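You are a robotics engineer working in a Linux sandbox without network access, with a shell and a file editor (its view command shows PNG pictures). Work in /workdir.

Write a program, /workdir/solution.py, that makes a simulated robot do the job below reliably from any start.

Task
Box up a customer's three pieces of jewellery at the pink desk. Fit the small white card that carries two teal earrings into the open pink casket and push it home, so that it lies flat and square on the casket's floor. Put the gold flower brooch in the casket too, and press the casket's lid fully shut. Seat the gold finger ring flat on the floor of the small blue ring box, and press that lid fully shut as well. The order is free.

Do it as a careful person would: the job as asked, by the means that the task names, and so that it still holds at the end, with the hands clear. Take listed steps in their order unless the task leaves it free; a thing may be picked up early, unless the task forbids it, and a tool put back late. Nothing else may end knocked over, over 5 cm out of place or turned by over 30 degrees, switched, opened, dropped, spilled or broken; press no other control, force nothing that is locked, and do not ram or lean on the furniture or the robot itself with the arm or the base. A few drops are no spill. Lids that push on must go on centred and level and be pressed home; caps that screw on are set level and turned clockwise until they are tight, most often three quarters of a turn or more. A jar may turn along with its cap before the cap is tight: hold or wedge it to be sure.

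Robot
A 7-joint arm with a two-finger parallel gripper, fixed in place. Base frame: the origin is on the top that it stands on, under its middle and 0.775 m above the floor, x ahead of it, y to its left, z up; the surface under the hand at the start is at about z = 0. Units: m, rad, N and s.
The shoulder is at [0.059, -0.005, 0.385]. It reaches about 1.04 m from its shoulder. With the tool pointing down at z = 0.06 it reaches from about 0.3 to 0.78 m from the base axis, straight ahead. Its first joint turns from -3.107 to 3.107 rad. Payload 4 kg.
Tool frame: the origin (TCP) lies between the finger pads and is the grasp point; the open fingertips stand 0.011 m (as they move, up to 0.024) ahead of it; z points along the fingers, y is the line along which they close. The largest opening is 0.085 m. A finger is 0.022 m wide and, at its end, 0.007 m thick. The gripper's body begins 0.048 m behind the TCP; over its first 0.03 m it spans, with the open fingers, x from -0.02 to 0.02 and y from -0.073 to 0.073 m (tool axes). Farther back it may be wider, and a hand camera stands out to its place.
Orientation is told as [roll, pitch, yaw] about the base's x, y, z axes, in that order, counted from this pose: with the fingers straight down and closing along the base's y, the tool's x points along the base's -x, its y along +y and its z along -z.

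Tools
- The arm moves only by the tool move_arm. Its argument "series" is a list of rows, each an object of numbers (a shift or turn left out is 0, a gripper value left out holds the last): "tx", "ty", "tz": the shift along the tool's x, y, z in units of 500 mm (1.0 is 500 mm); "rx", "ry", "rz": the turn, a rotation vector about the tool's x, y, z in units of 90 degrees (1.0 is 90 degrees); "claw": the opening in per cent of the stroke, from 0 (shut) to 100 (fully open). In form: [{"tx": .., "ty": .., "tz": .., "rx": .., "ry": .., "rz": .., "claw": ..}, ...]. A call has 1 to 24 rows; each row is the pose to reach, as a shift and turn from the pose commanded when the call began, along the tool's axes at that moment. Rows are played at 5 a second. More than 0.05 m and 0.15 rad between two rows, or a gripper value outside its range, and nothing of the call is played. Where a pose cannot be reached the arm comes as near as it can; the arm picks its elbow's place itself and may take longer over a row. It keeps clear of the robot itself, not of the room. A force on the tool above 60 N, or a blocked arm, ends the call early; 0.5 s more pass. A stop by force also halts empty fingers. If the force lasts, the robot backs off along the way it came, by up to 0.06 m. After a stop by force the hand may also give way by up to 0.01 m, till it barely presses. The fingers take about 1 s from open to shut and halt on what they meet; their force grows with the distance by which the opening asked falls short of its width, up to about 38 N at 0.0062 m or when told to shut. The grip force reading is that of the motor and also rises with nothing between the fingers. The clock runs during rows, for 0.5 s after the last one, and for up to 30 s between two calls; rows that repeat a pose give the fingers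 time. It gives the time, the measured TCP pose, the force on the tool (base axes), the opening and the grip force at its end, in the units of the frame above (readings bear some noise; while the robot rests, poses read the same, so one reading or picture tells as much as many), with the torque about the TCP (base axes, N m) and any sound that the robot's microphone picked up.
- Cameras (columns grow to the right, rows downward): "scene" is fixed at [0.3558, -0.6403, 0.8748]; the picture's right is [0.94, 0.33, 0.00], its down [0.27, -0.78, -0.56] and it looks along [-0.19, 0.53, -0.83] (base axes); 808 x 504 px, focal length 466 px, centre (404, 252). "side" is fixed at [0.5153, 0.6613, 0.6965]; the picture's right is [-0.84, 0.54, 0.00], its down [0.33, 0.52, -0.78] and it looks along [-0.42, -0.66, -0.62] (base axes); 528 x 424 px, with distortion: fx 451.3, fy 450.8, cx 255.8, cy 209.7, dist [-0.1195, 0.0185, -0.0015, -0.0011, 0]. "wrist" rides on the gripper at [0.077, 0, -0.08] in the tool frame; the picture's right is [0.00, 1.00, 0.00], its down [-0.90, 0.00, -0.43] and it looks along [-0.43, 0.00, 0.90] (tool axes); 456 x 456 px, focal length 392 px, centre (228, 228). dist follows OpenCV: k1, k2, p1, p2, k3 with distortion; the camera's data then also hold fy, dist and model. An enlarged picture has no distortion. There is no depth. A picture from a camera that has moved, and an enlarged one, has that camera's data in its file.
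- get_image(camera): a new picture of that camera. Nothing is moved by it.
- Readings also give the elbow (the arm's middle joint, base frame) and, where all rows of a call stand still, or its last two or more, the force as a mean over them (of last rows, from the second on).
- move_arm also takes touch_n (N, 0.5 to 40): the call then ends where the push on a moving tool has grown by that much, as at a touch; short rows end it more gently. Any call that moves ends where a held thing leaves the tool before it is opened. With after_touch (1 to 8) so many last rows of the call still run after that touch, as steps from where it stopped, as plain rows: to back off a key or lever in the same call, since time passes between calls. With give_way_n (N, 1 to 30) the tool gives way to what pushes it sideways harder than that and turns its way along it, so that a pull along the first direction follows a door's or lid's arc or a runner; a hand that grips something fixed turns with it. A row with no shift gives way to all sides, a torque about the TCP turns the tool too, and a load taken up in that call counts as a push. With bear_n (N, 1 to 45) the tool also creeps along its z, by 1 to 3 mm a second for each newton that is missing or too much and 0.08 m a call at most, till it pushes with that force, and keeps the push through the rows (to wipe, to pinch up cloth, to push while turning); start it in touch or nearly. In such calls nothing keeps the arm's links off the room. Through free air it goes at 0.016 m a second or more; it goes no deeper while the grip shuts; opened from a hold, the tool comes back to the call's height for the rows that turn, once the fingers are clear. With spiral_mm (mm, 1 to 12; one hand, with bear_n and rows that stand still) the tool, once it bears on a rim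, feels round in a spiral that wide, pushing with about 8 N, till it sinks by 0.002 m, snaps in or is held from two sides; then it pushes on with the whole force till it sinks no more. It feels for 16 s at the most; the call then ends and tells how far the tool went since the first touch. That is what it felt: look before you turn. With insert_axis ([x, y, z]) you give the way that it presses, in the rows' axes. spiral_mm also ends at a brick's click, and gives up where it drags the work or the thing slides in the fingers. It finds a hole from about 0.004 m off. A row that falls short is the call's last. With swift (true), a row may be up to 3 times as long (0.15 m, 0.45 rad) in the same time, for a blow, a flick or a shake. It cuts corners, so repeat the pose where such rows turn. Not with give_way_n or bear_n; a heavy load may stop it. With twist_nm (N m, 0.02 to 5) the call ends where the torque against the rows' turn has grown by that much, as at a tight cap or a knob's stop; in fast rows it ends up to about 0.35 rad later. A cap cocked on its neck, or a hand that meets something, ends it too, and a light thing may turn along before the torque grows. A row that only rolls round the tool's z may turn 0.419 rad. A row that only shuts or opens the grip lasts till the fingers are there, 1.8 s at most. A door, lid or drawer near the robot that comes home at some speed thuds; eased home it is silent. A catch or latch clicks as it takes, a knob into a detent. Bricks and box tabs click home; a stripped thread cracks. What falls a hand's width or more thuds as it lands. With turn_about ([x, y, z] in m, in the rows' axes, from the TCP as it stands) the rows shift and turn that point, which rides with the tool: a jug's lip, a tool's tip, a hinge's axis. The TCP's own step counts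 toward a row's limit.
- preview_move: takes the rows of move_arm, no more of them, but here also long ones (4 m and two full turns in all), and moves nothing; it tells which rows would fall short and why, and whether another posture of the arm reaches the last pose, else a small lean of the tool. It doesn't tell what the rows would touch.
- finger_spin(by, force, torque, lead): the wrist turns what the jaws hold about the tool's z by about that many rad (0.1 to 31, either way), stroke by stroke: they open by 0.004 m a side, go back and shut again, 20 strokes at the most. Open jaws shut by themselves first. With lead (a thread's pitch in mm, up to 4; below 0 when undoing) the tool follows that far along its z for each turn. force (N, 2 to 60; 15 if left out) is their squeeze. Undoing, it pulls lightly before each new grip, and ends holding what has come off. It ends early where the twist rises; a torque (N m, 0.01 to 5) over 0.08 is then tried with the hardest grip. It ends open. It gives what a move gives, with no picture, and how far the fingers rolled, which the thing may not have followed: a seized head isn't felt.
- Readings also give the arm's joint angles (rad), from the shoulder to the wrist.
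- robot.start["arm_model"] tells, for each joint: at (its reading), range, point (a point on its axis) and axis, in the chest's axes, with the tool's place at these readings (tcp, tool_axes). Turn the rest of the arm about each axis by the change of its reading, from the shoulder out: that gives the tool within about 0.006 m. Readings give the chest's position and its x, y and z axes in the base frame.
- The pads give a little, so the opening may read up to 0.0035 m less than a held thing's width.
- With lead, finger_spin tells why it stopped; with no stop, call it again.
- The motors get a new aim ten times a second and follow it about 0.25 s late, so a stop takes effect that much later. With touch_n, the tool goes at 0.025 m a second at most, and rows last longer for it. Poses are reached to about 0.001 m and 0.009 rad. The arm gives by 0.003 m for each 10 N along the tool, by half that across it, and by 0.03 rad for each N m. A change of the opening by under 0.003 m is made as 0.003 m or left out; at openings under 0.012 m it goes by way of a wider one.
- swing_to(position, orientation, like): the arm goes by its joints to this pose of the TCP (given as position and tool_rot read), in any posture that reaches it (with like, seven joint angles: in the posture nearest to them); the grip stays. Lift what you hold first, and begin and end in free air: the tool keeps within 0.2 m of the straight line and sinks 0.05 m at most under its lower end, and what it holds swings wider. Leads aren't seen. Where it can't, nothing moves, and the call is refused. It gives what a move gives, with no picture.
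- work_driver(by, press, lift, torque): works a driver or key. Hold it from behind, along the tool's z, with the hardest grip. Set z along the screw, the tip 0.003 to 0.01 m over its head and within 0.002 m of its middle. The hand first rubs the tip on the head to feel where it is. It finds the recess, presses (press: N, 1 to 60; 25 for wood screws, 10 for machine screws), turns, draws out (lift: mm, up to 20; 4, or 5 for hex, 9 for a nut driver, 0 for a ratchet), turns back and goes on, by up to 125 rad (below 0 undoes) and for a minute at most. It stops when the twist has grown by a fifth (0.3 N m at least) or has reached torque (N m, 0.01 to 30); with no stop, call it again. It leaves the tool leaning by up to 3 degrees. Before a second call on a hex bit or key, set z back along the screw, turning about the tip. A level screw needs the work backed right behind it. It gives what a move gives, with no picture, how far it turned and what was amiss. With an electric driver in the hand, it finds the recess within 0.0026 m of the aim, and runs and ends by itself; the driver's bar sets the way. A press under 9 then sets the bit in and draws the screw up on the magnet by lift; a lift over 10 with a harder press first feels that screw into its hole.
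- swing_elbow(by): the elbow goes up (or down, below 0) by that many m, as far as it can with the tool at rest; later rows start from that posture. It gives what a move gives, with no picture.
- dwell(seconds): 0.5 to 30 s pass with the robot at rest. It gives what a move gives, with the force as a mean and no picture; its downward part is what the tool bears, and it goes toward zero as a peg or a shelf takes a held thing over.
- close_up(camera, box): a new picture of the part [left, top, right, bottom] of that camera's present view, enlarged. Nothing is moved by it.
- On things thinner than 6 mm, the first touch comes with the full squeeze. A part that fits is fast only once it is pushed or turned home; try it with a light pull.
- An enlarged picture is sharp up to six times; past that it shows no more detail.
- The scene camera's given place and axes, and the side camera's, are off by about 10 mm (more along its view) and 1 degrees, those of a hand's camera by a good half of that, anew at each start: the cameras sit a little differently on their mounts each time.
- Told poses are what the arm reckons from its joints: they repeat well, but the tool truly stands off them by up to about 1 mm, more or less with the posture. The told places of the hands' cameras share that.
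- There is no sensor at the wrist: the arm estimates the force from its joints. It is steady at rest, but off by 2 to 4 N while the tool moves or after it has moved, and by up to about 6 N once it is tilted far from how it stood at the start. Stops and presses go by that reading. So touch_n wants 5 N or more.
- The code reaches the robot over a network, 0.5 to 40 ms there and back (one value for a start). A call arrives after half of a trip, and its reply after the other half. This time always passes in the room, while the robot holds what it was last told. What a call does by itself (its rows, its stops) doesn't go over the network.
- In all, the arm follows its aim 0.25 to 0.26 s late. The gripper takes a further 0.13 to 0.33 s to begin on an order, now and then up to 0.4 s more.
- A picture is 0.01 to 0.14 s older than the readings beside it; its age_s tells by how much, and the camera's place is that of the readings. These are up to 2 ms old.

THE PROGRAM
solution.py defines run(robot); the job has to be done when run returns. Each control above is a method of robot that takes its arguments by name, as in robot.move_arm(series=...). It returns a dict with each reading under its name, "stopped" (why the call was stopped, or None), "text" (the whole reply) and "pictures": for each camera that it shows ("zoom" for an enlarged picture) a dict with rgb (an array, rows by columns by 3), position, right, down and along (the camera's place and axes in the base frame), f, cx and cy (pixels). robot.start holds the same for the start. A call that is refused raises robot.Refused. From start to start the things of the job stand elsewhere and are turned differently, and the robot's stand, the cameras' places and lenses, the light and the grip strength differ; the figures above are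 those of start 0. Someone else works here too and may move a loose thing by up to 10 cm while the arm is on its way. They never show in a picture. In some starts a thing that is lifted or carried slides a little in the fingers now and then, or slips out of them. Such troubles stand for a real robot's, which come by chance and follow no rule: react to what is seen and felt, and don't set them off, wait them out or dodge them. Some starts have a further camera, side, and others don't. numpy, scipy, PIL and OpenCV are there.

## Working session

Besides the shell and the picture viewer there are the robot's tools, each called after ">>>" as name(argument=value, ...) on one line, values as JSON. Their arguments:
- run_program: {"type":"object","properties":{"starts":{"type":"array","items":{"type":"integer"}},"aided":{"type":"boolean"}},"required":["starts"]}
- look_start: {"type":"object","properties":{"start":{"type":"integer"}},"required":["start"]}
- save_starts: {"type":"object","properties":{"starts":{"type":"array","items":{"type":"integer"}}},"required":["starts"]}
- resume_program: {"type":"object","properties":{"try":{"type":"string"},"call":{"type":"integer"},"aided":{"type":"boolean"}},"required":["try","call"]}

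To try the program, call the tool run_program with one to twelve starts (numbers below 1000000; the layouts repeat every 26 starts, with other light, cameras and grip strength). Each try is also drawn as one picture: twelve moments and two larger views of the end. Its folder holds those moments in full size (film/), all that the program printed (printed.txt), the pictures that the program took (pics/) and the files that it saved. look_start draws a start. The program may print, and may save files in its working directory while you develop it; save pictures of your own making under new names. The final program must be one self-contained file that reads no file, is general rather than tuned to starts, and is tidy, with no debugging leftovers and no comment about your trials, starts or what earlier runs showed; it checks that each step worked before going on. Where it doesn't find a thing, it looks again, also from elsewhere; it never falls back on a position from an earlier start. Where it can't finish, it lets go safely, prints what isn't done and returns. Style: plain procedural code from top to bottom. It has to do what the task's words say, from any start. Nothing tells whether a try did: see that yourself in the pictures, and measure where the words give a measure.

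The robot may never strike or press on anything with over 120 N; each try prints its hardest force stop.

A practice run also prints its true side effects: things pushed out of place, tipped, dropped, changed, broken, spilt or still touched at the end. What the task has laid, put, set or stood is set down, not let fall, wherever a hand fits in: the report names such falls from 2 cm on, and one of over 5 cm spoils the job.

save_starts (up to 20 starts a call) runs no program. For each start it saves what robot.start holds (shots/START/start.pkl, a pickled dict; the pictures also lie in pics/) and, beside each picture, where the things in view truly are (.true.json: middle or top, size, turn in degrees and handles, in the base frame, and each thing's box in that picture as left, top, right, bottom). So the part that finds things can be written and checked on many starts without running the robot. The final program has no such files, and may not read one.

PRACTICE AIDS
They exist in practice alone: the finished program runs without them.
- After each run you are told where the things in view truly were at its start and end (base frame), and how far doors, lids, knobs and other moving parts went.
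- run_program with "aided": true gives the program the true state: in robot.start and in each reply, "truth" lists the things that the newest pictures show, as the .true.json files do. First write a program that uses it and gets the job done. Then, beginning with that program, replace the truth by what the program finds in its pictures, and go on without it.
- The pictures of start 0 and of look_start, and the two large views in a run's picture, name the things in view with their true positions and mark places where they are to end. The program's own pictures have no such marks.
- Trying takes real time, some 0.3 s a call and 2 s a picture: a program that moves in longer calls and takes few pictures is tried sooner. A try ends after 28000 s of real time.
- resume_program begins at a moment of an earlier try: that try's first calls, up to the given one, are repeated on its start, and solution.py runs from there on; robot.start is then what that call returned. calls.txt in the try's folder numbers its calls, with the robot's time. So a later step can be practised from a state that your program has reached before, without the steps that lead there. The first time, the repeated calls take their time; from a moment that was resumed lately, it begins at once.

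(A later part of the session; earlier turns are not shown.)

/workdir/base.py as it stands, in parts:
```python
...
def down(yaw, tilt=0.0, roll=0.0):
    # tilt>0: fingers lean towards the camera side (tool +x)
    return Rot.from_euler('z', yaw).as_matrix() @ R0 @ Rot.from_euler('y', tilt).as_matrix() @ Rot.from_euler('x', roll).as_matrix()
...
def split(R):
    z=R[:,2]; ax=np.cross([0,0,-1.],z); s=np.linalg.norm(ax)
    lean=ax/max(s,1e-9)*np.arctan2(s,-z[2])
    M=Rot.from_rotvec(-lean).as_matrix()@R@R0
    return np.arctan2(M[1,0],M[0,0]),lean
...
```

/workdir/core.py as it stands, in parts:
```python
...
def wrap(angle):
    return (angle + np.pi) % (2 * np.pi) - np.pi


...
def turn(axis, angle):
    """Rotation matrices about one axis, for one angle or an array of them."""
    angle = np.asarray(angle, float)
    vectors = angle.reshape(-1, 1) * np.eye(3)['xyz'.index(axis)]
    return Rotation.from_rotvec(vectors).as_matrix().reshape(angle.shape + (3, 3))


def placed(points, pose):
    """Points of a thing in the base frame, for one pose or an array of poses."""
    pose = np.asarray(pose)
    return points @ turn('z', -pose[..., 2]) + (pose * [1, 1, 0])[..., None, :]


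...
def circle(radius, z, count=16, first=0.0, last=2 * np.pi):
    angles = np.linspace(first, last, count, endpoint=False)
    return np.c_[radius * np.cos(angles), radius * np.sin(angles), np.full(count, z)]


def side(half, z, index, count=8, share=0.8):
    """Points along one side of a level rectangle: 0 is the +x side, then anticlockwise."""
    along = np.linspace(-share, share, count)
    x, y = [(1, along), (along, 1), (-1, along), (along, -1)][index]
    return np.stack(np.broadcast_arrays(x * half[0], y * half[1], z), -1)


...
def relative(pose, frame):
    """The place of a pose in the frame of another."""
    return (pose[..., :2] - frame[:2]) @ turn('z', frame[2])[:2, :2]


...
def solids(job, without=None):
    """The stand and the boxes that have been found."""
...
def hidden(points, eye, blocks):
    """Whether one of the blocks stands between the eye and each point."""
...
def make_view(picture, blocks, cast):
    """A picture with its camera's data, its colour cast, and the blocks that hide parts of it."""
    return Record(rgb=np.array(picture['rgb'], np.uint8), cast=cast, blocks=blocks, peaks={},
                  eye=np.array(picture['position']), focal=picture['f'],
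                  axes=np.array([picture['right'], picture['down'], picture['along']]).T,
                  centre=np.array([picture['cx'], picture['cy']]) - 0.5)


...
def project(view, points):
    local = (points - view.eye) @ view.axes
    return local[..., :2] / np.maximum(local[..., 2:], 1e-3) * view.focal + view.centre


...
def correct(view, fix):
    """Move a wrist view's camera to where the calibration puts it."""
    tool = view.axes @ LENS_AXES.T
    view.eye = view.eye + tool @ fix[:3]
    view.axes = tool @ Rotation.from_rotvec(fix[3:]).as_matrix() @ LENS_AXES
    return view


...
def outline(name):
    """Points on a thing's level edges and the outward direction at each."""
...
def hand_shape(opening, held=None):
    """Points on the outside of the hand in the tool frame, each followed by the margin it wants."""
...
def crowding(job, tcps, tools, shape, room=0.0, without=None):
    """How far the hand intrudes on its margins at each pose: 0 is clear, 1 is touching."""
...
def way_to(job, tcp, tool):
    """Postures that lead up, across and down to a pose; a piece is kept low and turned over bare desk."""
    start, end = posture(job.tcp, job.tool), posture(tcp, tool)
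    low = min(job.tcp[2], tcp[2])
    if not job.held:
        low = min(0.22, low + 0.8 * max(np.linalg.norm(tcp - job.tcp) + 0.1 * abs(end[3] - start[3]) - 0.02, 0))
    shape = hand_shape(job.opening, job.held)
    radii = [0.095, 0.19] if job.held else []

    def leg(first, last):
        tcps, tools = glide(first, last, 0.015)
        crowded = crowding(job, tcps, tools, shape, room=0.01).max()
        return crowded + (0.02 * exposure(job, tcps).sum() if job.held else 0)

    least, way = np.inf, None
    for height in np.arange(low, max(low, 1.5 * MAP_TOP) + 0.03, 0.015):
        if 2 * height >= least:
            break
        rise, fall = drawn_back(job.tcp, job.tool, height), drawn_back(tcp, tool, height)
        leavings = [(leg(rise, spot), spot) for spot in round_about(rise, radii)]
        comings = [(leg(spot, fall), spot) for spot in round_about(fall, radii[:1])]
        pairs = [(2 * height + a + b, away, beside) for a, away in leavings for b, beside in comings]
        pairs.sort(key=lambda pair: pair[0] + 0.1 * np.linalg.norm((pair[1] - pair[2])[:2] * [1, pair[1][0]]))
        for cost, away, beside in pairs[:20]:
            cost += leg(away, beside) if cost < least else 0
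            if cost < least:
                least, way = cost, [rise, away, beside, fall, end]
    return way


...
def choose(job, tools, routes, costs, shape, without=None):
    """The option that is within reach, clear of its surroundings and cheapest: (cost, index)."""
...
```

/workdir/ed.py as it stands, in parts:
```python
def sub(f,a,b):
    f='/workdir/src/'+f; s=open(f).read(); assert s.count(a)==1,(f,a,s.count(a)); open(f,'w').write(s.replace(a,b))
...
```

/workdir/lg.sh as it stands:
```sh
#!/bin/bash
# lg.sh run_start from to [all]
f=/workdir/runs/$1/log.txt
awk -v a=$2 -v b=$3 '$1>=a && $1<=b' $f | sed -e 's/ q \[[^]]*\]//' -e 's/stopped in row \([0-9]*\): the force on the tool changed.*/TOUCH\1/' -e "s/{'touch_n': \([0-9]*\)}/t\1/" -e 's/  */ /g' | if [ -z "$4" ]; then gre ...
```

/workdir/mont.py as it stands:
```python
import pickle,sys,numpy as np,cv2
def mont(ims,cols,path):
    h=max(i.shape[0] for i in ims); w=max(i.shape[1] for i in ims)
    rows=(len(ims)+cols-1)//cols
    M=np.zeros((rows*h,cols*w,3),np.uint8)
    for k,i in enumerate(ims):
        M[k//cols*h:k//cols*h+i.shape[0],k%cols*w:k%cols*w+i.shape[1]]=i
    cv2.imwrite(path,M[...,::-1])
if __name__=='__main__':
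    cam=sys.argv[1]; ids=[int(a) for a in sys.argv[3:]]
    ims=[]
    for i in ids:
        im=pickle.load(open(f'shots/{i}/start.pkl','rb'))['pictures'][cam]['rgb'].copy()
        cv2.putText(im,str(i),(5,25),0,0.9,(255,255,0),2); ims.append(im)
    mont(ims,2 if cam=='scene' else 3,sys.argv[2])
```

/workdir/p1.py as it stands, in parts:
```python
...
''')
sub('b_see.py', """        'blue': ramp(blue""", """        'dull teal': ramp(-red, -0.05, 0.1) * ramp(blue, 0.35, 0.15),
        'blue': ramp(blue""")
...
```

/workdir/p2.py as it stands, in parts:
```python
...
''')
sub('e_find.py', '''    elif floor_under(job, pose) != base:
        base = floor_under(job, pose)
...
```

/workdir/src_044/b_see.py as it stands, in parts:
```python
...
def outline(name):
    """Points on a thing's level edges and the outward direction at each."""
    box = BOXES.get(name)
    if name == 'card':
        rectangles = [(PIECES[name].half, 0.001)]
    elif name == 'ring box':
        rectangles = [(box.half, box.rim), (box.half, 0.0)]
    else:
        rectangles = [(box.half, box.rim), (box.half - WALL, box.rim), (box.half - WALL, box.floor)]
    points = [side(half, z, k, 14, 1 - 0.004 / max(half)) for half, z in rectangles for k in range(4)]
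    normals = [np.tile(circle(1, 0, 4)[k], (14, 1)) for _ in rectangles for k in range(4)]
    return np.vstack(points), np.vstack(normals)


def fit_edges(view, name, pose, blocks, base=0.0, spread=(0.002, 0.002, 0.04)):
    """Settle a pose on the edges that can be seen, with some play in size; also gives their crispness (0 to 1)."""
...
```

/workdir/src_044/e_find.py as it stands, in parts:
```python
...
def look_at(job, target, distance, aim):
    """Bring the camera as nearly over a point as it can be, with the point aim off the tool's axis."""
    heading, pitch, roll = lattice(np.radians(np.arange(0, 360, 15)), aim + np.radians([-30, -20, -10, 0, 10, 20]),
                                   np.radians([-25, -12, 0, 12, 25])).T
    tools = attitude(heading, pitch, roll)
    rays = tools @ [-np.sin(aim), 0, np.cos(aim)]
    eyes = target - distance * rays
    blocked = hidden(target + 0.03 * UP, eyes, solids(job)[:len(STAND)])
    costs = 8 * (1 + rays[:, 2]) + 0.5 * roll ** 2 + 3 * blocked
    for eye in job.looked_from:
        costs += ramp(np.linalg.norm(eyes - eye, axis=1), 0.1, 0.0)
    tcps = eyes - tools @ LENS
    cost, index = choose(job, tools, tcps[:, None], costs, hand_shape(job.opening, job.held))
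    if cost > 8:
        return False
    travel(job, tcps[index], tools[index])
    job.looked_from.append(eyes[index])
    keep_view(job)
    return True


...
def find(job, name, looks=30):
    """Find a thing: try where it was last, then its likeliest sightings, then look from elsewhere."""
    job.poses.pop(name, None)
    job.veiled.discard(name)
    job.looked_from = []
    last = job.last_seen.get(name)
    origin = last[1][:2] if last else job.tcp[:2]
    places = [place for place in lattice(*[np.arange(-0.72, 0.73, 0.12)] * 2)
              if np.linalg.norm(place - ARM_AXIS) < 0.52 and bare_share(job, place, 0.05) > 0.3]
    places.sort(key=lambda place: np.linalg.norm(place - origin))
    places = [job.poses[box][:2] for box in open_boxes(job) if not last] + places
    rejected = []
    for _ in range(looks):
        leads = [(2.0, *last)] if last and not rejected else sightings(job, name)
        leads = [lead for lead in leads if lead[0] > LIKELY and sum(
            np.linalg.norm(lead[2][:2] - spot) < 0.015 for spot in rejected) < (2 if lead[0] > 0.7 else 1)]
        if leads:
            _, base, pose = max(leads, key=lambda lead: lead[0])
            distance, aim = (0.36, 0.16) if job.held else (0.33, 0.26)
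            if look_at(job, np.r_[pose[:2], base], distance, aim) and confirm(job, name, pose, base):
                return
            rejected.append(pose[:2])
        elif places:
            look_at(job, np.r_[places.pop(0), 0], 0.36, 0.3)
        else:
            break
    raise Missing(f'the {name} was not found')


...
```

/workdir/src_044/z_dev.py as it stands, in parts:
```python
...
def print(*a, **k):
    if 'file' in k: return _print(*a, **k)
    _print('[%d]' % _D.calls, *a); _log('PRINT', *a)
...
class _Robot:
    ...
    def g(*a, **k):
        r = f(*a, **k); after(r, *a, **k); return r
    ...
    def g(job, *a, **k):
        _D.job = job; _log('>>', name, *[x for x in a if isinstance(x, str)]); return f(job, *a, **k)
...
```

```bash
cd /workdir; ./lg.sh 045_start318 60 125 | grep -v "choose\|preview\|tightness\|edges\|scan ring box" | cut -c1-170; echo ...;  ./lg.sh 045_start318 150 330 | grep -v "choose\|preview\|tightness\|edges\|scan ring box\|swin" | cut -c1-170
```

```text
 64 87.5 >> place ring
 65 87.5 way [ 0.023 -0.251 0.057] [ 0.023 -0.251 0.057] [ 0.055 -0.382 0.069] [ 0.149 -0.42 0.069] [ 0.149 -0.42 0.069]
 68 93.1 held ring offset [ 0.0001 0. -0.0267] true rel [ 2.5 -0.4] 0.0035
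 70 93.1 >> find ring box
 70 93.1 way [ 0.15 -0.418 0.083] [ 0.055 -0.38 0.083] [ 0.149 -0.356 0.269] [ 0.149 -0.356 0.269] [ 0.149 -0.356 0.269]
 74 98.7 PRINT pack: the ring slipped out of the fingers
 74 98.7 >> back_off
 74 98.7 >> find ring box
 75 100.0 swin 0 {'by': 0.3} [ 0.1483 -0.356 0.2688] w 0.0 F [-2.2 0.7 -3. ] 
 78 100.9 >> recover ring
 78 100.9 >> find ring
 81 102.2 scan ring score 0.16 [ 0.1348 -0.3365 0. ] err [ -9.2 48.5 -170. ] z0.011
 83 105.2 swin 0 {'by': 0.3} [ 0.1357 -0.3887 0.2508] w 0.0 F [-2. 0.2 -2. ] 
 85 105.2 scan ring score 0.90 [ 0.1379 -0.3925 0. ] err [ -6.1 -7.5 -170. ] z0.011
 85 105.2 scan ring score 0.84 [ 0.1371 -0.3937 0. ] err [ -6.9 -8.7 -170. ] z0.011
 85 105.2 >> lies_well ring
 86 105.2 scan ring score 0.86 [ 0.1371 -0.3937 0. ] err [ -6.9 -8.7 -170. ] z0.011
 86 105.2 >> pick ring
 91 110.8 scan ring score 0.96 [ 0.1391 -0.3933 0. ] err [ -4.9 -8.3 -170. ] z0.011
 95 119.3 PRINT pack: the arm would not come all the way down
 95 119.3 >> back_off
 97 123.3 >> find ring box
101 126.1 >> lies_well ring
102 126.1 scan ring score 0.78 [ 0.1399 -0.3933 0. ] err [ -5.1 -7.3 -97. ] z0.011
102 126.1 >> pick ring
106 131.2 scan ring score 0.72 [ 0.1395 -0.3929 0. ] err [ -5.5 -6.9 -97. ] z0.011
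112 145.5 PRINT pack: the fingers closed to 9 mm, which is not the ring
112 145.5 >> back_off
114 149.3 >> find ring box
118 152.9 >> recover ring
118 152.9 >> find ring
121 153.9 scan ring score 0.21 [ 0.1323 -0.3965 0. ] err [-11.7 -7.5 -2. ] z0.011
125 159.6 scan ring score 0.26 [ 0.1713 -0.2234 0. ] err [ 27.3 165.6 -2. ] z0.011
125 159.6 scan ring score 0.24 [ 0.1753 -0.2246 0. ] err [ 31.3 164.4 -2. ] z0.011
...
154 199.8 dragged [-0. 0.0144 -0. ] now [ 0.1441 -0.3778 0. ] true (array([ 0.144 , -0.376 , 0.0349]), 0.003, 180) box (array([ 0.15 , -0.418 , -1.5359]), 0.012, None)
154 199.8 >> find ring
160 203.5 scan ring score 1.82 [ 0.1425 -0.375 0. ] err [-1.5 1. -2. ] z0.003
160 203.5 >> make_room ring
160 203.5 >> pick ring
165 208.7 scan ring score 1.77 [ 0.1429 -0.3746 0. ] err [-1.1 1.4 -2. ] z0.003
171 218.9 PRINT pack: the fingers closed to 0 mm, which is not the ring
171 218.9 >> back_off
173 222.9 >> find ring box
178 227.7 >> recover ring
178 227.7 >> find ring
181 228.9 scan ring score 0.11 [ 0.1365 -0.391 0. ] err [ 87.5 -31. 8. ] z0.003
181 228.9 scan ring score 0.12 [ 0.1329 -0.3974 0. ] err [ 83.9 -37.4 8. ] z0.003
184 230.4 scan ring score 1.81 [ 0.0485 -0.3602 0. ] err [-0.5 -0.2 8. ] z0.003
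184 230.4 >> make_room ring
184 230.4 way_out [-0. -0.02 0. ]
184 230.4 >> drag ring
189 236.4 scan ring score 1.77 [ 0.0481 -0.3594 0. ] err [-0.9 0.6 8. ] z0.003
197 251.8 dragged [-0. -0.02 0. ] now [ 0.0481 -0.3754 0. ] true (array([ 0.049 , -0.374 , -0.1396]), 0.003, 180) box (array([ 0.15 , -0.418 , -1.5359]), 0.012, None)
197 251.8 >> find ring
201 254.4 scan ring score 1.81 [ 0.0481 -0.373 0. ] err [-0.9 1. 8. ] z0.003
201 254.4 >> pick ring
206 259.9 scan ring score 1.81 [ 0.0481 -0.3726 0. ] err [-0.9 1.4 8. ] z0.003
212 269.8 >> place ring
213 269.8 way [ 0.042 -0.363 0.057] [-0.044 -0.314 0.057] [ 0.04 -0.379 0.069] [ 0.149 -0.417 0.069] [ 0.149 -0.417 0.069]
217 276.0 PRINT pack: the ring slipped out of the fingers
217 276.0 >> back_off
219 280.2 >> find ring box
227 287.8 >> recover ring
227 287.8 >> find ring
235 292.9 scan ring score 0.16 [ 0.1279 -0.4076 0. ] err [26.9 0.4 37. ] z0.003
235 292.9 scan ring score 0.16 [ 0.1291 -0.4088 0. ] err [28.1 -0.8 37. ] z0.003
235 292.9 >> unwind
247 309.5 scan ring score 1.82 [ 0.1007 -0.4074 0. ] err [-0.3 0.6 37. ] z0.003
247 309.5 >> make_room ring
247 309.5 way_out [-0.02 0. 0. ]
247 309.5 >> drag ring
251 314.1 scan ring score 1.74 [ 0.0999 -0.407 0. ] err [-1.1 1. 37. ] z0.003
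259 329.4 dragged [-0.02 0. 0. ] now [ 0.0839 -0.407 0. ] true (array([ 0.085 , -0.407 , -0.6109]), 0.003, 180) box (array([ 0.15 , -0.418 , -1.5359]), 0.012, None)
259 329.4 >> find ring
263 331.8 scan ring score 1.82 [ 0.0847 -0.407 0. ] err [-0.3 -0. 35. ] z0.003
263 331.8 >> pick ring
268 338.3 scan ring score 1.78 [ 0.0843 -0.4062 0. ] err [-0.7 0.8 35. ] z0.003
274 347.8 >> place ring
275 347.8 way [ 0.078 -0.391 0.057] [ 0.078 -0.391 0.057] [ 0.075 -0.375 0.07 ] [ 0.149 -0.415 0.07 ] [ 0.149 -0.415 0.07 ]
279 351.8 held ring offset [ 0.0015 0. -0.0278] true rel [2.2 0. ] 0.0025
281 351.8 >> find ring box
281 351.8 way [ 0.149 -0.415 0.07 ] [ 0.075 -0.374 0.07 ] [ 0.117 -0.363 0.269] [ 0.117 -0.363 0.269] [ 0.117 -0.363 0.269]
290 360.4 way [ 0.117 -0.364 0.268] [ 0.117 -0.364 0.268] [ 0.075 -0.374 0.085] [ 0.149 -0.409 0.085] [ 0.149 -0.416 0.07 ]
294 367.0 PRINT pack: the ring slipped out of the fingers
294 367.0 >> back_off
294 367.0 >> find ring box
301 373.8 >> recover ring
301 373.8 >> find ring
309 379.2 scan ring score 0.08 [ 0.0828 -0.3503 0. ] err [-126.2 -13.3 -102. ] z0.003
317 385.5 scan ring score 1.90 [ 0.2085 -0.3366 0. ] err [ -0.5 0.4 -102. ] z0.003
317 385.5 >> make_room ring
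317 385.5 way_out [-0.0175 -0.0303 0. ]
317 385.5 >> pick ring
318 385.5 >> unwind
```

```bash
cd /workdir; ./lg.sh 045_start318 62 74 a | cut -c1-170; echo ...; ./lg.sh 045_start318 274 294 a | cut -c1-170; echo ...; ./lg.sh 045_start318 330 362 a | grep -v "choose\|preview\|tightness\|swin" | cut -c1-150; grep -il "dropped" runs/*/printed.txt runs/*/*.txt 2>/dev/null | head; ls runs/045_start318 | grep -v "^v[0-9]" 
```

```text
 62 84.9 move 1 [ 0.029 -0.2532 0.0268] w 0.0364 F [-0.1 0. -1.1] 
 63 86.2 move 1 [ 0.0289 -0.2532 0.0267] w 0.0212 F [ 0. 0. -1.1] 
 64 87.5 move 4 [ 0.0234 -0.251 0.0566] w 0.0209 F [-0.3 0.5 -2.3] 
 64 87.5 >> place ring
 64 87.5 choose 1.54 own 0.60 crowd [0. 0.14 0. ] head -90 pitch 10 roll -0 r 0.377 az -76 tw -14
 65 87.5 preview every row is in reach
 65 87.5 way [ 0.023 -0.251 0.057] [ 0.023 -0.251 0.057] [ 0.055 -0.382 0.069] [ 0.149 -0.42 0.069] [ 0.149 -0.42 0.069]
 66 91.8 move 16 [ 0.0549 -0.3814 0.0684] w 0.0209 F [-3.7 -0.4 -2.1] 
 67 93.1 move 4 [ 0.1495 -0.4204 0.0682] w 0.0209 F [-2.6 0.4 -1.9] 
 68 93.1 held ring offset [ 0.0001 0. -0.0267] true rel [ 2.5 -0.4] 0.0035
 69 93.1 edges ring box crisp 0.00 moved [0. 0. 0.] err [-1. 0.7 0. ] z0.012
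 70 93.1 >> find ring box
 70 93.1 choose 0.00 own -0.00 crowd [0.] head 270 pitch 9 roll -0 r 0.319 az -74 tw -16
 70 93.1 way [ 0.15 -0.418 0.083] [ 0.055 -0.38 0.083] [ 0.149 -0.356 0.269] [ 0.149 -0.356 0.269] [ 0.149 -0.356 0.269]
 71 94.1 move 1 [ 0.1484 -0.4183 0.084 ] w 0.0209 F [-1.3 -0.3 -3. ] 
 72 95.4 move 4 [ 0.0559 -0.3801 0.0834] w 0.0209 F [ 0. 1. -1.4] 
 73 97.6 move 8 [ 0.1483 -0.3559 0.2687] w 0.0 F [-2.8 1.4 -2.4] stopped in row 8: the held thing left the tool; the commanded pose is 
 74 98.7 dwel 0 {'seconds': 0.6} [ 0.1483 -0.3559 0.2686] w 0.0 F [-2.9 1.4 -2.3] 
 74 98.7 PRINT pack: the ring slipped out of the fingers
 74 98.7 >> back_off
 74 98.7 >> find ring box
 74 98.7 choose 0.00 own 0.00 crowd [0.] head 270 pitch 15 roll -0 r 0.299 az -73 tw -17
...
274 347.8 move 4 [ 0.0783 -0.3905 0.057 ] w 0.0241 F [-1.6 0.3 -2.1] 
274 347.8 >> place ring
274 347.8 choose 5.04 own 0.60 crowd [0. 0.69 0. ] head -88 pitch 25 roll -0 r 0.297 az -73 tw -15
275 347.8 preview every row is in reach
275 347.8 way [ 0.078 -0.391 0.057] [ 0.078 -0.391 0.057] [ 0.075 -0.375 0.07 ] [ 0.149 -0.415 0.07 ] [ 0.149 -0.415 0.07 ]
276 349.8 move 6 [ 0.0757 -0.3753 0.0705] w 0.0241 F [-2.3 1.2 -2.7] 
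277 351.1 move 4 [ 0.1489 -0.4156 0.0692] w 0.0241 F [-3.2 0.7 -2.3] 
278 351.8 move 1 [ 0.1487 -0.4154 0.0703] w 0.0241 F [-2.4 0. -3.5] 
279 351.8 held ring offset [ 0.0015 0. -0.0278] true rel [2.2 0. ] 0.0025
280 351.8 edges ring box crisp 0.00 moved [0. 0. 0.] err [-1. 0.3 -0.3] z0.012
281 351.8 >> find ring box
281 351.8 choose 0.03 own -0.00 crowd [0.] head -60 pitch 9 roll -0 r 0.322 az -84 tw 24
281 351.8 way [ 0.149 -0.415 0.07 ] [ 0.075 -0.374 0.07 ] [ 0.117 -0.363 0.269] [ 0.117 -0.363 0.269] [ 0.117 -0.363 0.269]
282 353.4 move 4 [ 0.0757 -0.3737 0.0709] w 0.0241 F [-1.1 -0.7 -2.1] 
283 356.4 move 8 [ 0.1179 -0.3629 0.2684] w 0.0241 F [-2.7 -0.2 -1.7] 
284 358.1 swin 0 {'by': 0.3} [ 0.1179 -0.363 0.2685] w 0.0241 F [-0.7 0.2 -1.9] 
285 358.8 move 1 [ 0.1172 -0.3639 0.2685] w 0.0241 F [-0.1 0.3 -2.1] 
286 359.6 swin 0 {'by': 0.3} [ 0.1173 -0.3638 0.2685] w 0.0241 F [-0.1 0.3 -2.1] 
287 360.4 swin 0 {'by': 0.3} [ 0.1173 -0.3638 0.2685] w 0.0241 F [-0.2 0.3 -2.1] 
289 360.4 scan ring box score 1.22 [ 0.149 -0.4177 4.7124] err [-1. 0.3 -2. ] z0.012
289 360.4 edges ring box crisp 0.98 moved [0. 0.1 1.8] err [-0.9 0.4 -0.2] z0.012
289 360.4 edges ring box crisp 0.98 moved [0. 0.1 0. ] err [-0.9 0.4 -0.3] z0.012
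289 360.4 choose 5.04 own 0.60 crowd [0. 0.69 0. ] head -88 pitch 25 roll -0 r 0.298 az -73 tw -15
290 360.4 preview every row is in reach
290 360.4 way [ 0.117 -0.364 0.268] [ 0.117 -0.364 0.268] [ 0.075 -0.374 0.085] [ 0.149 -0.409 0.085] [ 0.149 -0.416 0.07 ]
291 361.8 swin 0 {'by': 0.3} [ 0.1173 -0.3638 0.2685] w 0.0241 F [-0.2 0.3 -2.1] 
292 362.6 swin 0 {'by': 0.3} [ 0.1173 -0.3638 0.2685] w 0.0241 F [-0.1 0.3 -2.1] 
293 365.9 move 14 [ 0.0883 -0.3715 0.138 ] w 0.0 F [-1. 1.1 -2.3] stopped in row 11: the held thing left the tool; the commanded pose is 
294 367.0 dwel 0 {'seconds': 0.6} [ 0.0883 -0.3713 0.1379] w 0.0 F [-0.5 0.9 -2. ] 
294 367.0 PRINT pack: the ring slipped out of the fingers
294 367.0 >> back_off
294 367.0 >> find ring box
294 367.0 choose 0.03 own 0.00 crowd [0.] head -60 pitch 15 roll -0 r 0.303 az -86 tw 26
...
330 404.6 move 3 [ 0.1324 -0.322 0.3549] w 0.0 F [-3.4 -0.9 -1.4] 
331 408.9 move 19 [ 0.126 -0.4757 0.354 ] w 0.0 F [ 2.1 2.7 -2.1] 
332 413.2 move 19 [ 0.1941 -0.3765 0.0799] w 0.0 F [ 1.2 0.9 -0.4] 
333 414.5 move 1 [ 0.1941 -0.3766 0.0808] w 0.036 F [ 1.6 0.7 -0.5] 
334 414.5 scan ring score 1.91 [ 0.2085 -0.3362 0. ] err [ -0.5 0.8 -102. ] z0.003
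335 415.3 move 1 [ 0.1933 -0.3773 0.0797] w 0.036 F [ 1.7 0.7 -1.8] 
336 418.2 move 12 t8 [ 0.2046 -0.347 0.0323] w 0.036 F [3.3 0.1 0.3] 
337 420.9 move 16 t6 [ 0.2049 -0.3452 0.0255] w 0.036 F [1.5 0.3 0.5] TOUCH11
338 421.6 move 1 [ 0.2066 -0.3415 0.0271] w 0.036 F [ 1.5 0. -1.4] 
339 422.9 move 1 [ 0.2067 -0.3415 0.0272] w 0.0241 F [ 2.3 0.2 -0.7] 
340 424.2 move 4 [ 0.1994 -0.3619 0.0573] w 0.0241 F [ 2.4 1. -1.5] 
340 424.2 >> place ring
341 424.2 way [ 0.192 -0.382 0.087] [ 0.135 -0.35 0.087] [ 0.013 -0.416 0.087] [ 0.152 -0.409 0.087] [ 0.149 -0.412 0.069]
342 427.5 move 2 [ 0.1924 -0.3811 0.0869] w 0.0241 F [ 2.6 0.6 -0.7] 
343 428.6 move 3 [ 0.1354 -0.3498 0.088 ] w 0.0241 F [ 2.6 0.2 -1.4] 
344 433.9 move 24 [ 0.0504 -0.3942 0.0873] w 0.0241 F [-1. 0.2 -0.9] 
345 436.6 move 11 [ 0.014 -0.4167 0.0877] w 0.0241 F [-1.8 0. -3.5] 
346 438.1 move 5 [ 0.152 -0.4083 0.0866] w 0.0241 F [-4.3 -0.6 -3.4] 
347 439.0 move 2 [ 0.1482 -0.412 0.0686] w 0.0241 F [-3.2 0.9 -1.5] 
348 439.0 held ring offset [ 0.0039 0. -0.0272] true rel [2.1 0.5] 0.0036
349 439.0 edges ring box crisp 0.00 moved [0. 0. 0.] err [-0.9 0.4 -0.3] z0.012
350 439.0 >> find ring box
350 439.0 way [ 0.148 -0.412 0.069] [ 0.068 -0.421 0.069] [ 0.181 -0.363 0.269] [ 0.181 -0.363 0.269] [ 0.181 -0.363 0.269]
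351 440.6 move 3 [ 0.0684 -0.4209 0.0693] w 0.0241 F [-2.7 0.9 -3.6] 
352 444.1 move 9 [ 0.1808 -0.3629 0.2679] w 0.0241 F [ 0.2 0.9 -1.7] 
355 446.4 scan ring box score 1.18 [ 0.1491 -0.4166 4.7124] err [-0.9 1.4 -2. ] z0.012
355 446.4 edges ring box crisp 0.98 moved [-0.3 -0.2 1.8] err [-1.2 1.3 -0.2] z0.012
355 446.4 edges ring box crisp 0.97 moved [-0.3 0.6 0.1] err [-1.2 1.1 -0.2] z0.012
356 446.4 way [ 0.181 -0.363 0.268] [ 0.181 -0.363 0.268] [ 0.237 -0.378 0.129] [ 0.162 -0.405 0.129] [ 0.149 -0.413 0.069]
357 451.7 move 17 [ 0.2372 -0.3786 0.1294] w 0.0241 F [-1.4 0.5 -2.6] 
358 453.5 move 3 [ 0.1629 -0.4049 0.1289] w 0.0238 F [-2.4 0. -3.7] 
359 455.6 move 4 [ 0.1479 -0.4134 0.0702] w 0.0238 F [-3.4 -0.5 -2.1] 
360 455.6 held ring offset [ 0.0039 0. -0.0272] true rel [ 1.6 -0. ] 0.003
361 455.6 edges ring box crisp 0.00 moved [0. 0. 0.] err [-1.2 1.1 -0.2] z0.012
362 456.4 move 1 [ 0.1486 -0.4124 0.0688] w 0.0238 F [-3.4 -1. -1.6] 
calls.txt
film
film.png
log.txt
map.pkl
pics
printed.txt
solution.py
```

```bash
cd /workdir; cat sv.py | head -30; python3 sv.py 4 300 045_start318:68,69,279,280,348,349,360,361; python3 - <<'E'
import glob,re,collections
c=collections.Counter()
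for f in sorted(glob.glob('/workdir/runs/04[45]_start*/log.txt')+glob.glob('/workdir/runs/037_start*/log.txt')):
    L=open(f).read().split('\n'); mode=None; prev=''
    for i,l in enumerate(L):
        if '>> ' in l:
            m=l.split('>> ')[1]
            if m.startswith('place'): c[m]+=1
            if m.startswith('find') and mode and mode.split()[0] in('place','shut','shove'):
                c[mode+' -> '+m]+=1
                if mode.startswith('place'): print(f.split('/')[3],mode,'->',m,[x[10:60] for x in L[i-3:i] if 'edges' in x])
            if m.startswith('shut'): c[m]+=1
            if not m.startswith('unwind'): mode=m
print(c)
E
```

```text
import sys,pickle,numpy as np,cv2,glob
from mont import mont
# sv.py cols size run:call ...
cols,size=int(sys.argv[1]),int(sys.argv[2]); ims=[]
for a in sys.argv[3:]:
    r,cs=a.split(':'); d=sorted(glob.glob('runs/'+r+'*'))[0]
    for c in cs.split(','):
        im=cv2.resize(np.asarray(pickle.load(open(d+'/v%03d.pkl'%int(c),'rb'))['pic']['rgb']),(size,size),interpolation=cv2.INTER_AREA)
        cv2.putText(im,r+':'+c,(4,16),0,0.5,(255,255,0),1); ims.append(im)
mont(ims,cols,'v/a.png')
037_start1 place ring -> find ring box ['  edges ring box crisp 0.00 moved [0. 0. 0.] err [']
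037_start109 place ring -> find ring box ['  edges ring box crisp 0.00 moved [0. 0. 0.] err [']
037_start114 place ring -> find ring box ['  edges ring box crisp 0.00 moved [0. 0. 0.] err [']
037_start14 place ring -> find ring box ['  edges ring box crisp 0.00 moved [0. 0. 0.] err [']
037_start2 place ring -> find ring box ['  edges ring box crisp 0.00 moved [0. 0. 0.] err [']
037_start22 place ring -> find ring box ['  edges ring box crisp 0.00 moved [0. 0. 0.] err [']
037_start23 place ring -> find ring box ['  edges ring box crisp 0.00 moved [0. 0. 0.] err [']
037_start8 place ring -> find ring box ['  edges ring box crisp 0.00 moved [0. 0. 0.] err [']
044_start0 place ring -> find ring box ['  edges ring box crisp 0.00 moved [0. 0. 0.] err [']
044_start124 place ring -> find ring box ['  edges ring box crisp 0.00 moved [0. 0. 0.] err [']
044_start16 place ring -> find ring box ['  edges ring box crisp 0.00 moved [0. 0. 0.] err [']
044_start18 place ring -> find ring box ['  edges ring box crisp 0.00 moved [0. 0. 0.] err [']
044_start22 place ring -> find ring box ['  edges ring box crisp 0.00 moved [0. 0. 0.] err [']
044_start22 place ring -> find ring box ['  edges ring box crisp 0.00 moved [0. 0. 0.] err [']
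044_start22 place ring -> find ring box ['  edges ring box crisp 0.00 moved [0. 0. 0.] err [']
044_start23 place ring -> find ring box ['  edges ring box crisp 0.00 moved [0. 0. 0.] err [']
044_start23 place ring -> find ring box ['  edges ring box crisp 0.00 moved [0. 0. 0.] err [']
044_start5 place ring -> find ring box ['  edges ring box crisp 0.00 moved [0. 0. 0.] err [']
044_start5 place ring -> find ring box ['  edges ring box crisp 0.00 moved [0. 0. 0.] err [']
044_start9 place ring -> find ring box ['  edges ring box crisp 0.00 moved [0. 0. 0.] err [']
045_start313 place ring -> find ring box ['  edges ring box crisp 0.00 moved [0. 0. 0.] err [']
045_start316 place ring -> find ring box ['  edges ring box crisp 0.00 moved [0. 0. 0.] err [']
045_start318 place ring -> find ring box ['  edges ring box crisp 0.00 moved [0. 0. 0.] err [']
045_start318 place ring -> find ring box ['  edges ring box crisp 0.00 moved [0. 0. 0.] err [']
045_start318 place ring -> find ring box ['  edges ring box crisp 0.00 moved [0. 0. 0.] err [']
045_start319 place ring -> find ring box ['  edges ring box crisp 0.00 moved [0. 0. 0.] err [']
045_start323 place ring -> find ring box ['  edges ring box crisp 0.00 moved [0. 0. 0.] err [']
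045_start325 place ring -> find ring box ['  edges ring box crisp 0.00 moved [0. 0. 0.] err [']
045_start326 place ring -> find ring box ['  edges ring box crisp 0.00 moved [0. 0. 0.] err [']
045_start327 place ring -> find ring box ['  edges ring box crisp 0.00 moved [0. 0. 0.] err [']
045_start327 place ring -> find ring box ['  edges ring box crisp 0.00 moved [0. 0. 0.] err [']
045_start330 place ring -> find ring box ['  edges ring box crisp 0.00 moved [0. 0. 0.] err [']
045_start334 place ring -> find ring box ['  edges ring box crisp 0.00 moved [0. 0. 0.] err [']
045_start335 place ring -> find ring box ['  edges ring box crisp 0.00 moved [0. 0. 0.] err [']
Counter({'place ring': 41, 'place card': 35, 'place ring -> find ring box': 34, 'place brooch': 32, 'shut ring box': 30, 'shut casket': 30, 'shut ring box -> find ring box': 4, 'shove ring box -> find ring box': 3, 'shut casket -> find casket': 1})
```

View /workdir/v/a.png

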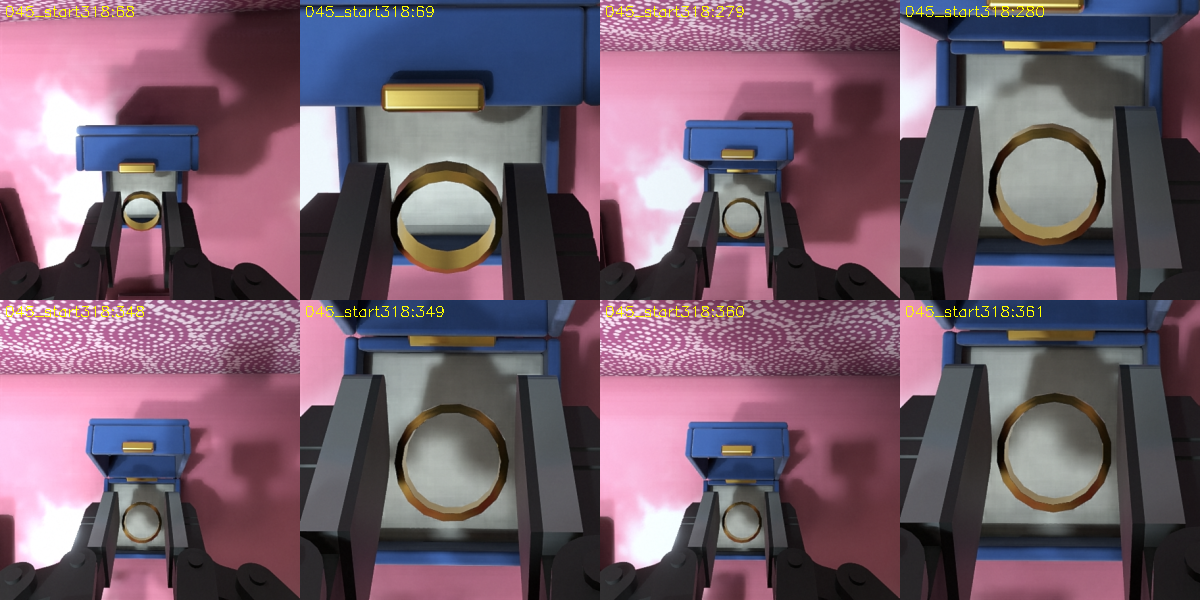

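```bash
cd /workdir; cat ov.py | head -40; cat > rb2.py <<'E'
import glob,pickle,re,sys,numpy as np,cv2
from core import *
import core
from mont import mont
def cases():
    for f in sorted(glob.glob('/workdir/runs/04[45]_start*/log.txt')+glob.glob('/workdir/runs/037_start*/log.txt')):
        mode=None
        for l in open(f):
            if '>> ' in l and 'unwind' not in l: mode=l.split('>> ')[1].strip()
            if mode=='place ring' and 'edges ring box' in l: yield f[:-7]+'v%03d.pkl'%int(l.split()[0])
def load(f):
    d=pickle.load(open(f,'rb')); v=correct(make_view(d['pic'],d['blocks'],d['cast']),d['fix'])
    job=Record(poses=d['poses'],lids=d['lids'])
    t=[t for t in d['truth'] if t['name']=='blue ring box']
    tp=None
    if t: c=t[0].get('centre',t[0].get('top')); tp=np.array([c[0],c[1],np.radians(t[0]['yaw']+90)])
    return d,v,job,tp
if __name__=='__main__':
    ims=[]
    for f in list(cases())[::4][:12]:
        d,v,job,tp=load(f); pose=d['poses']['ring box']
        pts,n=outline('ring box'); im=v.rgb.copy()
        w=placed(pts+[0,0,0.0008],pose); h=hidden(w,v.eye,v.blocks[:-1]); h2=hidden(w,v.eye,v.blocks[-1:]); h3=hidden(w,v.eye,solids(job))
        for p,a,b,c in zip(project(v,w),h,h2,h3): cv2.circle(im,(int(p[0]),int(p[1])),4,(255,0,0) if a else (255,160,0) if b else (0,0,0) if c else (0,255,0),-1)
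        ims.append(cv2.resize(im,(300,300),interpolation=cv2.INTER_AREA))
    mont(ims,4,'v/a.png')
E
python3 rb2.py
```

```text
import sys,pickle,numpy as np,cv2,glob
from mont import mont
from core import *
N={'ring': 'finger ring', 'brooch': 'flower brooch', 'card': 'drop earring card', 'casket': 'pink trinket casket', 'ring box': 'blue ring box'}
def load(r,c):
    d=sorted(glob.glob('runs/'+r+'*'))[0]; v=pickle.load(open(d+'/v%03d.pkl'%int(c),'rb'))
    view=correct(make_view(v['pic'],v['blocks']),v['fix'])
    tr={}
    for t in v['truth'] or []:
        for k,n in N.items():
            if t['name']==n:
                c=t.get('centre',t.get('top')); tr[k]=np.array([c[0],c[1],np.radians(t['yaw']+90)])
    return v,view,tr
if __name__=='__main__':
    ims=[]; name=sys.argv[1]
    for a in sys.argv[2:]:
        r,cs=a.split(':')
        for c in cs.split(','):
            v,view,tr=load(r,c); im=view.rgb.astype(np.uint8).copy(); print(im.shape)
            S=750/im.shape[0]; im=cv2.resize(im,(750,750))
            pose=v['poses'].get(name,tr.get(name)); job=Record(poses=v['poses'],lids=v['lids'])
            f,cr=fit_edges(view,name,pose,view.blocks+solids(job))
            print(c,cr,(f-tr[name])*[1000,1000,57.3] if name in tr else f)
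            for p,col in ((tr.get(name),(0,255,0)),(f,(255,0,0))):
                if p is None: continue
                for q in project(view,placed(outline(name)[0],p)): cv2.circle(im,tuple(((q+.5)*S).astype(int).tolist()),2,col,-1)
            ims.append(im)
    mont(ims,2,'v/a.png')
```

View /workdir/v/a.png

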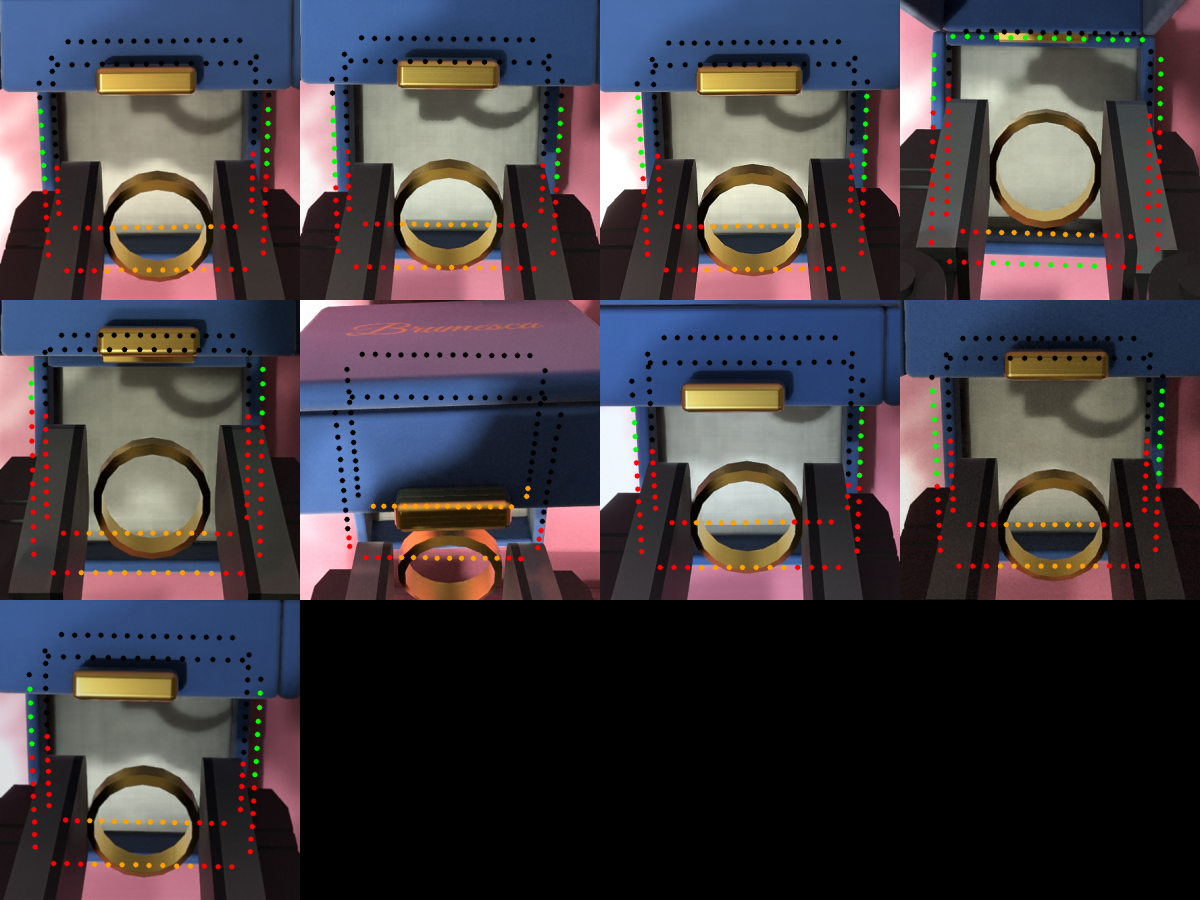

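```bash
cd /workdir; python3 - <<'E'
from ed import *
sub('b_see.py','''    points = [side(half, z, k, 14, 1 - 0.004 / max(half)) for half, z in rectangles for k in range(4)]
    normals = [np.tile(circle(1, 0, 4)[k], (14, 1)) for _ in rectangles for k in range(4)]
''','''    # Little of the ring box shows beside the fingers, so its points stand closer.
    count = 32 if name == 'ring box' else 14
    points = [side(half, z, k, count, 1 - 0.004 / max(half)) for half, z in rectangles for k in range(4)]
    normals = [np.tile(circle(1, 0, 4)[k], (count, 1)) for _ in rectangles for k in range(4)]
''')
E
./build.sh dev; cat > rb3.py <<'E'
from rb2 import *
n=ok=0
for f in cases():
    d,v,job,tp=load(f); pose=d['poses']['ring box']
    fit,crisp=fit_edges(v,'ring box',pose,v.blocks+solids(job))
    e0=np.r_[relative(pose,tp)*1000,np.degrees(wrap(pose[2]-tp[2]))]; e1=np.r_[relative(fit,tp)*1000,np.degrees(wrap(fit[2]-tp[2]))]
    # a box that stood elsewhere must be refused
    wrong=[]
    for s in circle(0.012,0,8)[[1,2,3,5,6,7]]@turn('z',-pose[2]):
        p=pose+s; j2=Record(poses={**d['poses'],'ring box':p},lids=d['lids']); g,c=fit_edges(v,'ring box',p,v.blocks+solids(j2)); wrong.append(c if np.linalg.norm(g[:2]-p[:2])<0.006 else 0)
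    n+=1; ok+=crisp>0.5
    if n%2 or crisp<0.7: print(f.split('/')[3][:14],f[-7:-4],'crisp %.2f'%crisp,'before',e0.round(1),'after',e1.round(1),'wrong %.2f'%max(wrong))
print(n,ok)
E
python3 rb3.py
```

```text
037_start1 075 crisp 0.98 before [-0.7 -0.8  0.1] after [-0.7  0.   1.2] wrong 0.03
037_start114 079 crisp 0.98 before [-0.9 -0.8  0.1] after [-0.9 -0.8 -0. ] wrong 0.03
037_start2 104 crisp 0.98 before [-2.  -1.5 -0.2] after [-2.  -1.5  0.2] wrong 0.03
037_start23 057 crisp 0.98 before [ 1.1 -0.4  0.1] after [ 1.1 -0.4 -1.2] wrong 0.06
044_start0 079 crisp 0.98 before [-0.3  0.8 -0.2] after [-0.3  0.6 -0.6] wrong 0.03
044_start16 124 crisp 0.98 before [-1.1 -0.4  0.1] after [-1.1 -0.3  1.6] wrong 0.04
044_start2 083 crisp 0.98 before [-1.9 -2.4 -0.1] after [-0.6 -1.7  0.8] wrong 0.79
044_start22 103 crisp 0.98 before [ 0.5 -0.8 -0.2] after [ 0.5 -0.5  0.3] wrong 0.03
044_start23 061 crisp 0.98 before [ 1.  -0.6  0. ] after [ 1.  -0.6 -0.5] wrong 0.05
044_start23 093 crisp 0.00 before [ 1.2 -0.6  0. ] after [ 1.2 -0.6  0. ] wrong 0.03
044_start25 101 crisp 0.91 before [-1.  -0.4  0.5] after [0.4 0.  0.6] wrong 0.40
044_start5 127 crisp 0.00 before [-0.4 -1.7  0. ] after [-0.4 -1.7  0. ] wrong 0.85
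044_start5 169 crisp 0.00 before [-2.2 -0.1 -3.1] after [-2.2 -0.1 -3.1] wrong 0.78
045_start313 074 crisp 0.98 before [ 0.9 -1.7  0.1] after [ 0.9 -1.5  0.5] wrong 0.03
045_start318 069 crisp 0.98 before [-0.7 -1.   0. ] after [-0.7 -1.   0.5] wrong 0.03
045_start318 280 crisp 0.00 before [-0.4 -0.9 -0.3] after [-0.4 -0.9 -0.3] wrong 0.00
045_start318 349 crisp 0.98 before [-0.5 -0.9 -0.3] after [-0.9 -1.1 -0.6] wrong 0.75
045_start323 072 crisp 0.98 before [-1.   1.1 -0.3] after [-1.  -0.1 -0.5] wrong 0.02
045_start326 103 crisp 0.98 before [-1.5 -0.3  0.1] after [-1.5 -0.4 -0.2] wrong 0.03
045_start327 130 crisp 0.98 before [-0.  -2.4  0.2] after [-0.8 -1.   0.4] wrong 0.03
045_start334 072 crisp 0.98 before [ 0.3  1.4 -0.4] after [-0.8  0.4 -0.4] wrong 0.03
36 32
```

```bash
cd /workdir; python3 - <<'E'
from ed import *
sub('e_find.py','''    cost, index = choose(job, tools, tcps[:, None], costs, hand_shape(job.opening, job.held))
    if cost > 8:
''','''    shape = hand_shape(job.opening, job.held)
    cost, index = choose(job, tools, tcps[:, None], costs, shape)
    if cost > 8 or crowding(job, tcps[index], tools[index], shape) > 0.7:
''')
sub('e_find.py','''            distance, aim = (0.36, 0.16) if job.held else (0.33, 0.26)
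''','''            # With a piece in the fingers, the first look is from low down.
            distance, aim = (0.36 if rejected else 0.19, 0.16) if job.held else (0.33, 0.26)
''')
E
./build.sh dev; cat > hz.py <<'E'
import glob,re,sys
# highest TCP while a piece is held, apart from looks for the box
for f in sorted(sum([glob.glob('/workdir/runs/%s_start*/log.txt'%r) for r in sys.argv[1:]],[])):
    out=[];cur=None
    for l in open(f):
        if '>> place' in l: cur=[l.split()[-1],0,float(l.split()[1]),0,'']; out.append(cur)
        elif cur and ('>> lies_well' in l or 'PRINT' in l):
            cur[3]=float(l.split()[1])-cur[2]; cur[4]+=' SLIP' if 'slipped' in l else ''; cur=None
        elif cur and '>> ' in l: cur[4]+=' '+l.split()[3]
        elif cur and (' move ' in l or ' swin ' in l):
            m=re.search(r'\[ *(\S+) +(\S+) +(\S+?) *\] w',l)
            if m: cur[1]=max(cur[1],float(m.group(3)))
    print(f.split('/')[3][4:],'; '.join('%s %.2f %ds%s'%(c[0],c[1],c[3],c[4]) for c in out))
E
python3 hz.py 044 045
```

```text
start0 ring 0.27 29s find; brooch 0.16 19s; card 0.12 25s
start124 ring 0.10 2s SLIP; ring 0.10 4s SLIP; ring 0.27 29s find; brooch 0.16 19s; card 0.12 24s
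start16 ring 0.27 18s find SLIP; brooch 0.16 19s; card 0.12 22s
start18 ring 0.27 29s find; brooch 0.13 21s; card 0.12 22s
start2 ring 0.10 19s; brooch 0.16 8s SLIP; brooch 0.16 19s; card 0.09 6s SLIP; card 0.12 19s; card 0.12 18s
start22 ring 0.27 12s find SLIP; ring 0.27 8s find SLIP; ring 0.09 7s SLIP; ring 0.27 25s find; brooch 0.16 20s; card 0.12 18s
start23 ring 0.23 19s find SLIP; ring 0.27 29s find; brooch 0.16 16s; card 0.12 21s
start25 ring 0.12 18s; brooch 0.16 23s; card 0.12 20s
start5 ring 0.27 25s find SLIP; ring 0.27 32s find; brooch 0.16 22s; card 0.12 23s
start9 ring 0.27 31s find; brooch 0.16 16s; card 0.11 22s
start313 ring 0.27 27s find; brooch 0.16 19s; card 0.12 24s
start316 ring 0.27 25s find; brooch 0.13 23s; card 0.12 19s
start318 ring 0.27 11s find SLIP; ring 0.07 6s SLIP; ring 0.27 19s find SLIP; ring 0.27 43s find; brooch 0.13 20s; card 0.12 18s
start319 ring 0.27 35s find; brooch 0.13 23s; card 0.12 18s
start322 ring 0.07 4s SLIP; brooch 0.16 18s; card 0.09 10s SLIP; card 0.12 18s
start323 ring 0.27 30s find; brooch 0.17 21s; card 0.12 21s
start325 ring 0.27 32s find; brooch 0.12 22s; card 0.11 21s
start326 ring 0.27 30s find; brooch 0.13 22s; card 0.12 19s
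start327 ring 0.27 11s find SLIP; ring 0.27 28s find; brooch 0.16 5s SLIP; brooch 0.15 25s; card 0.12 20s
start330 ring 0.27 32s find; brooch 0.12 24s; card 0.12 22s
start334 ring 0.27 29s find; brooch 0.16 21s; card 0.12 19s
start335 ring 0.27 40s find; brooch 0.21 20s; card 0.12 21s
```

```bash
cd /workdir; awk 'length>120' core.py
```

```text
(no output)
```

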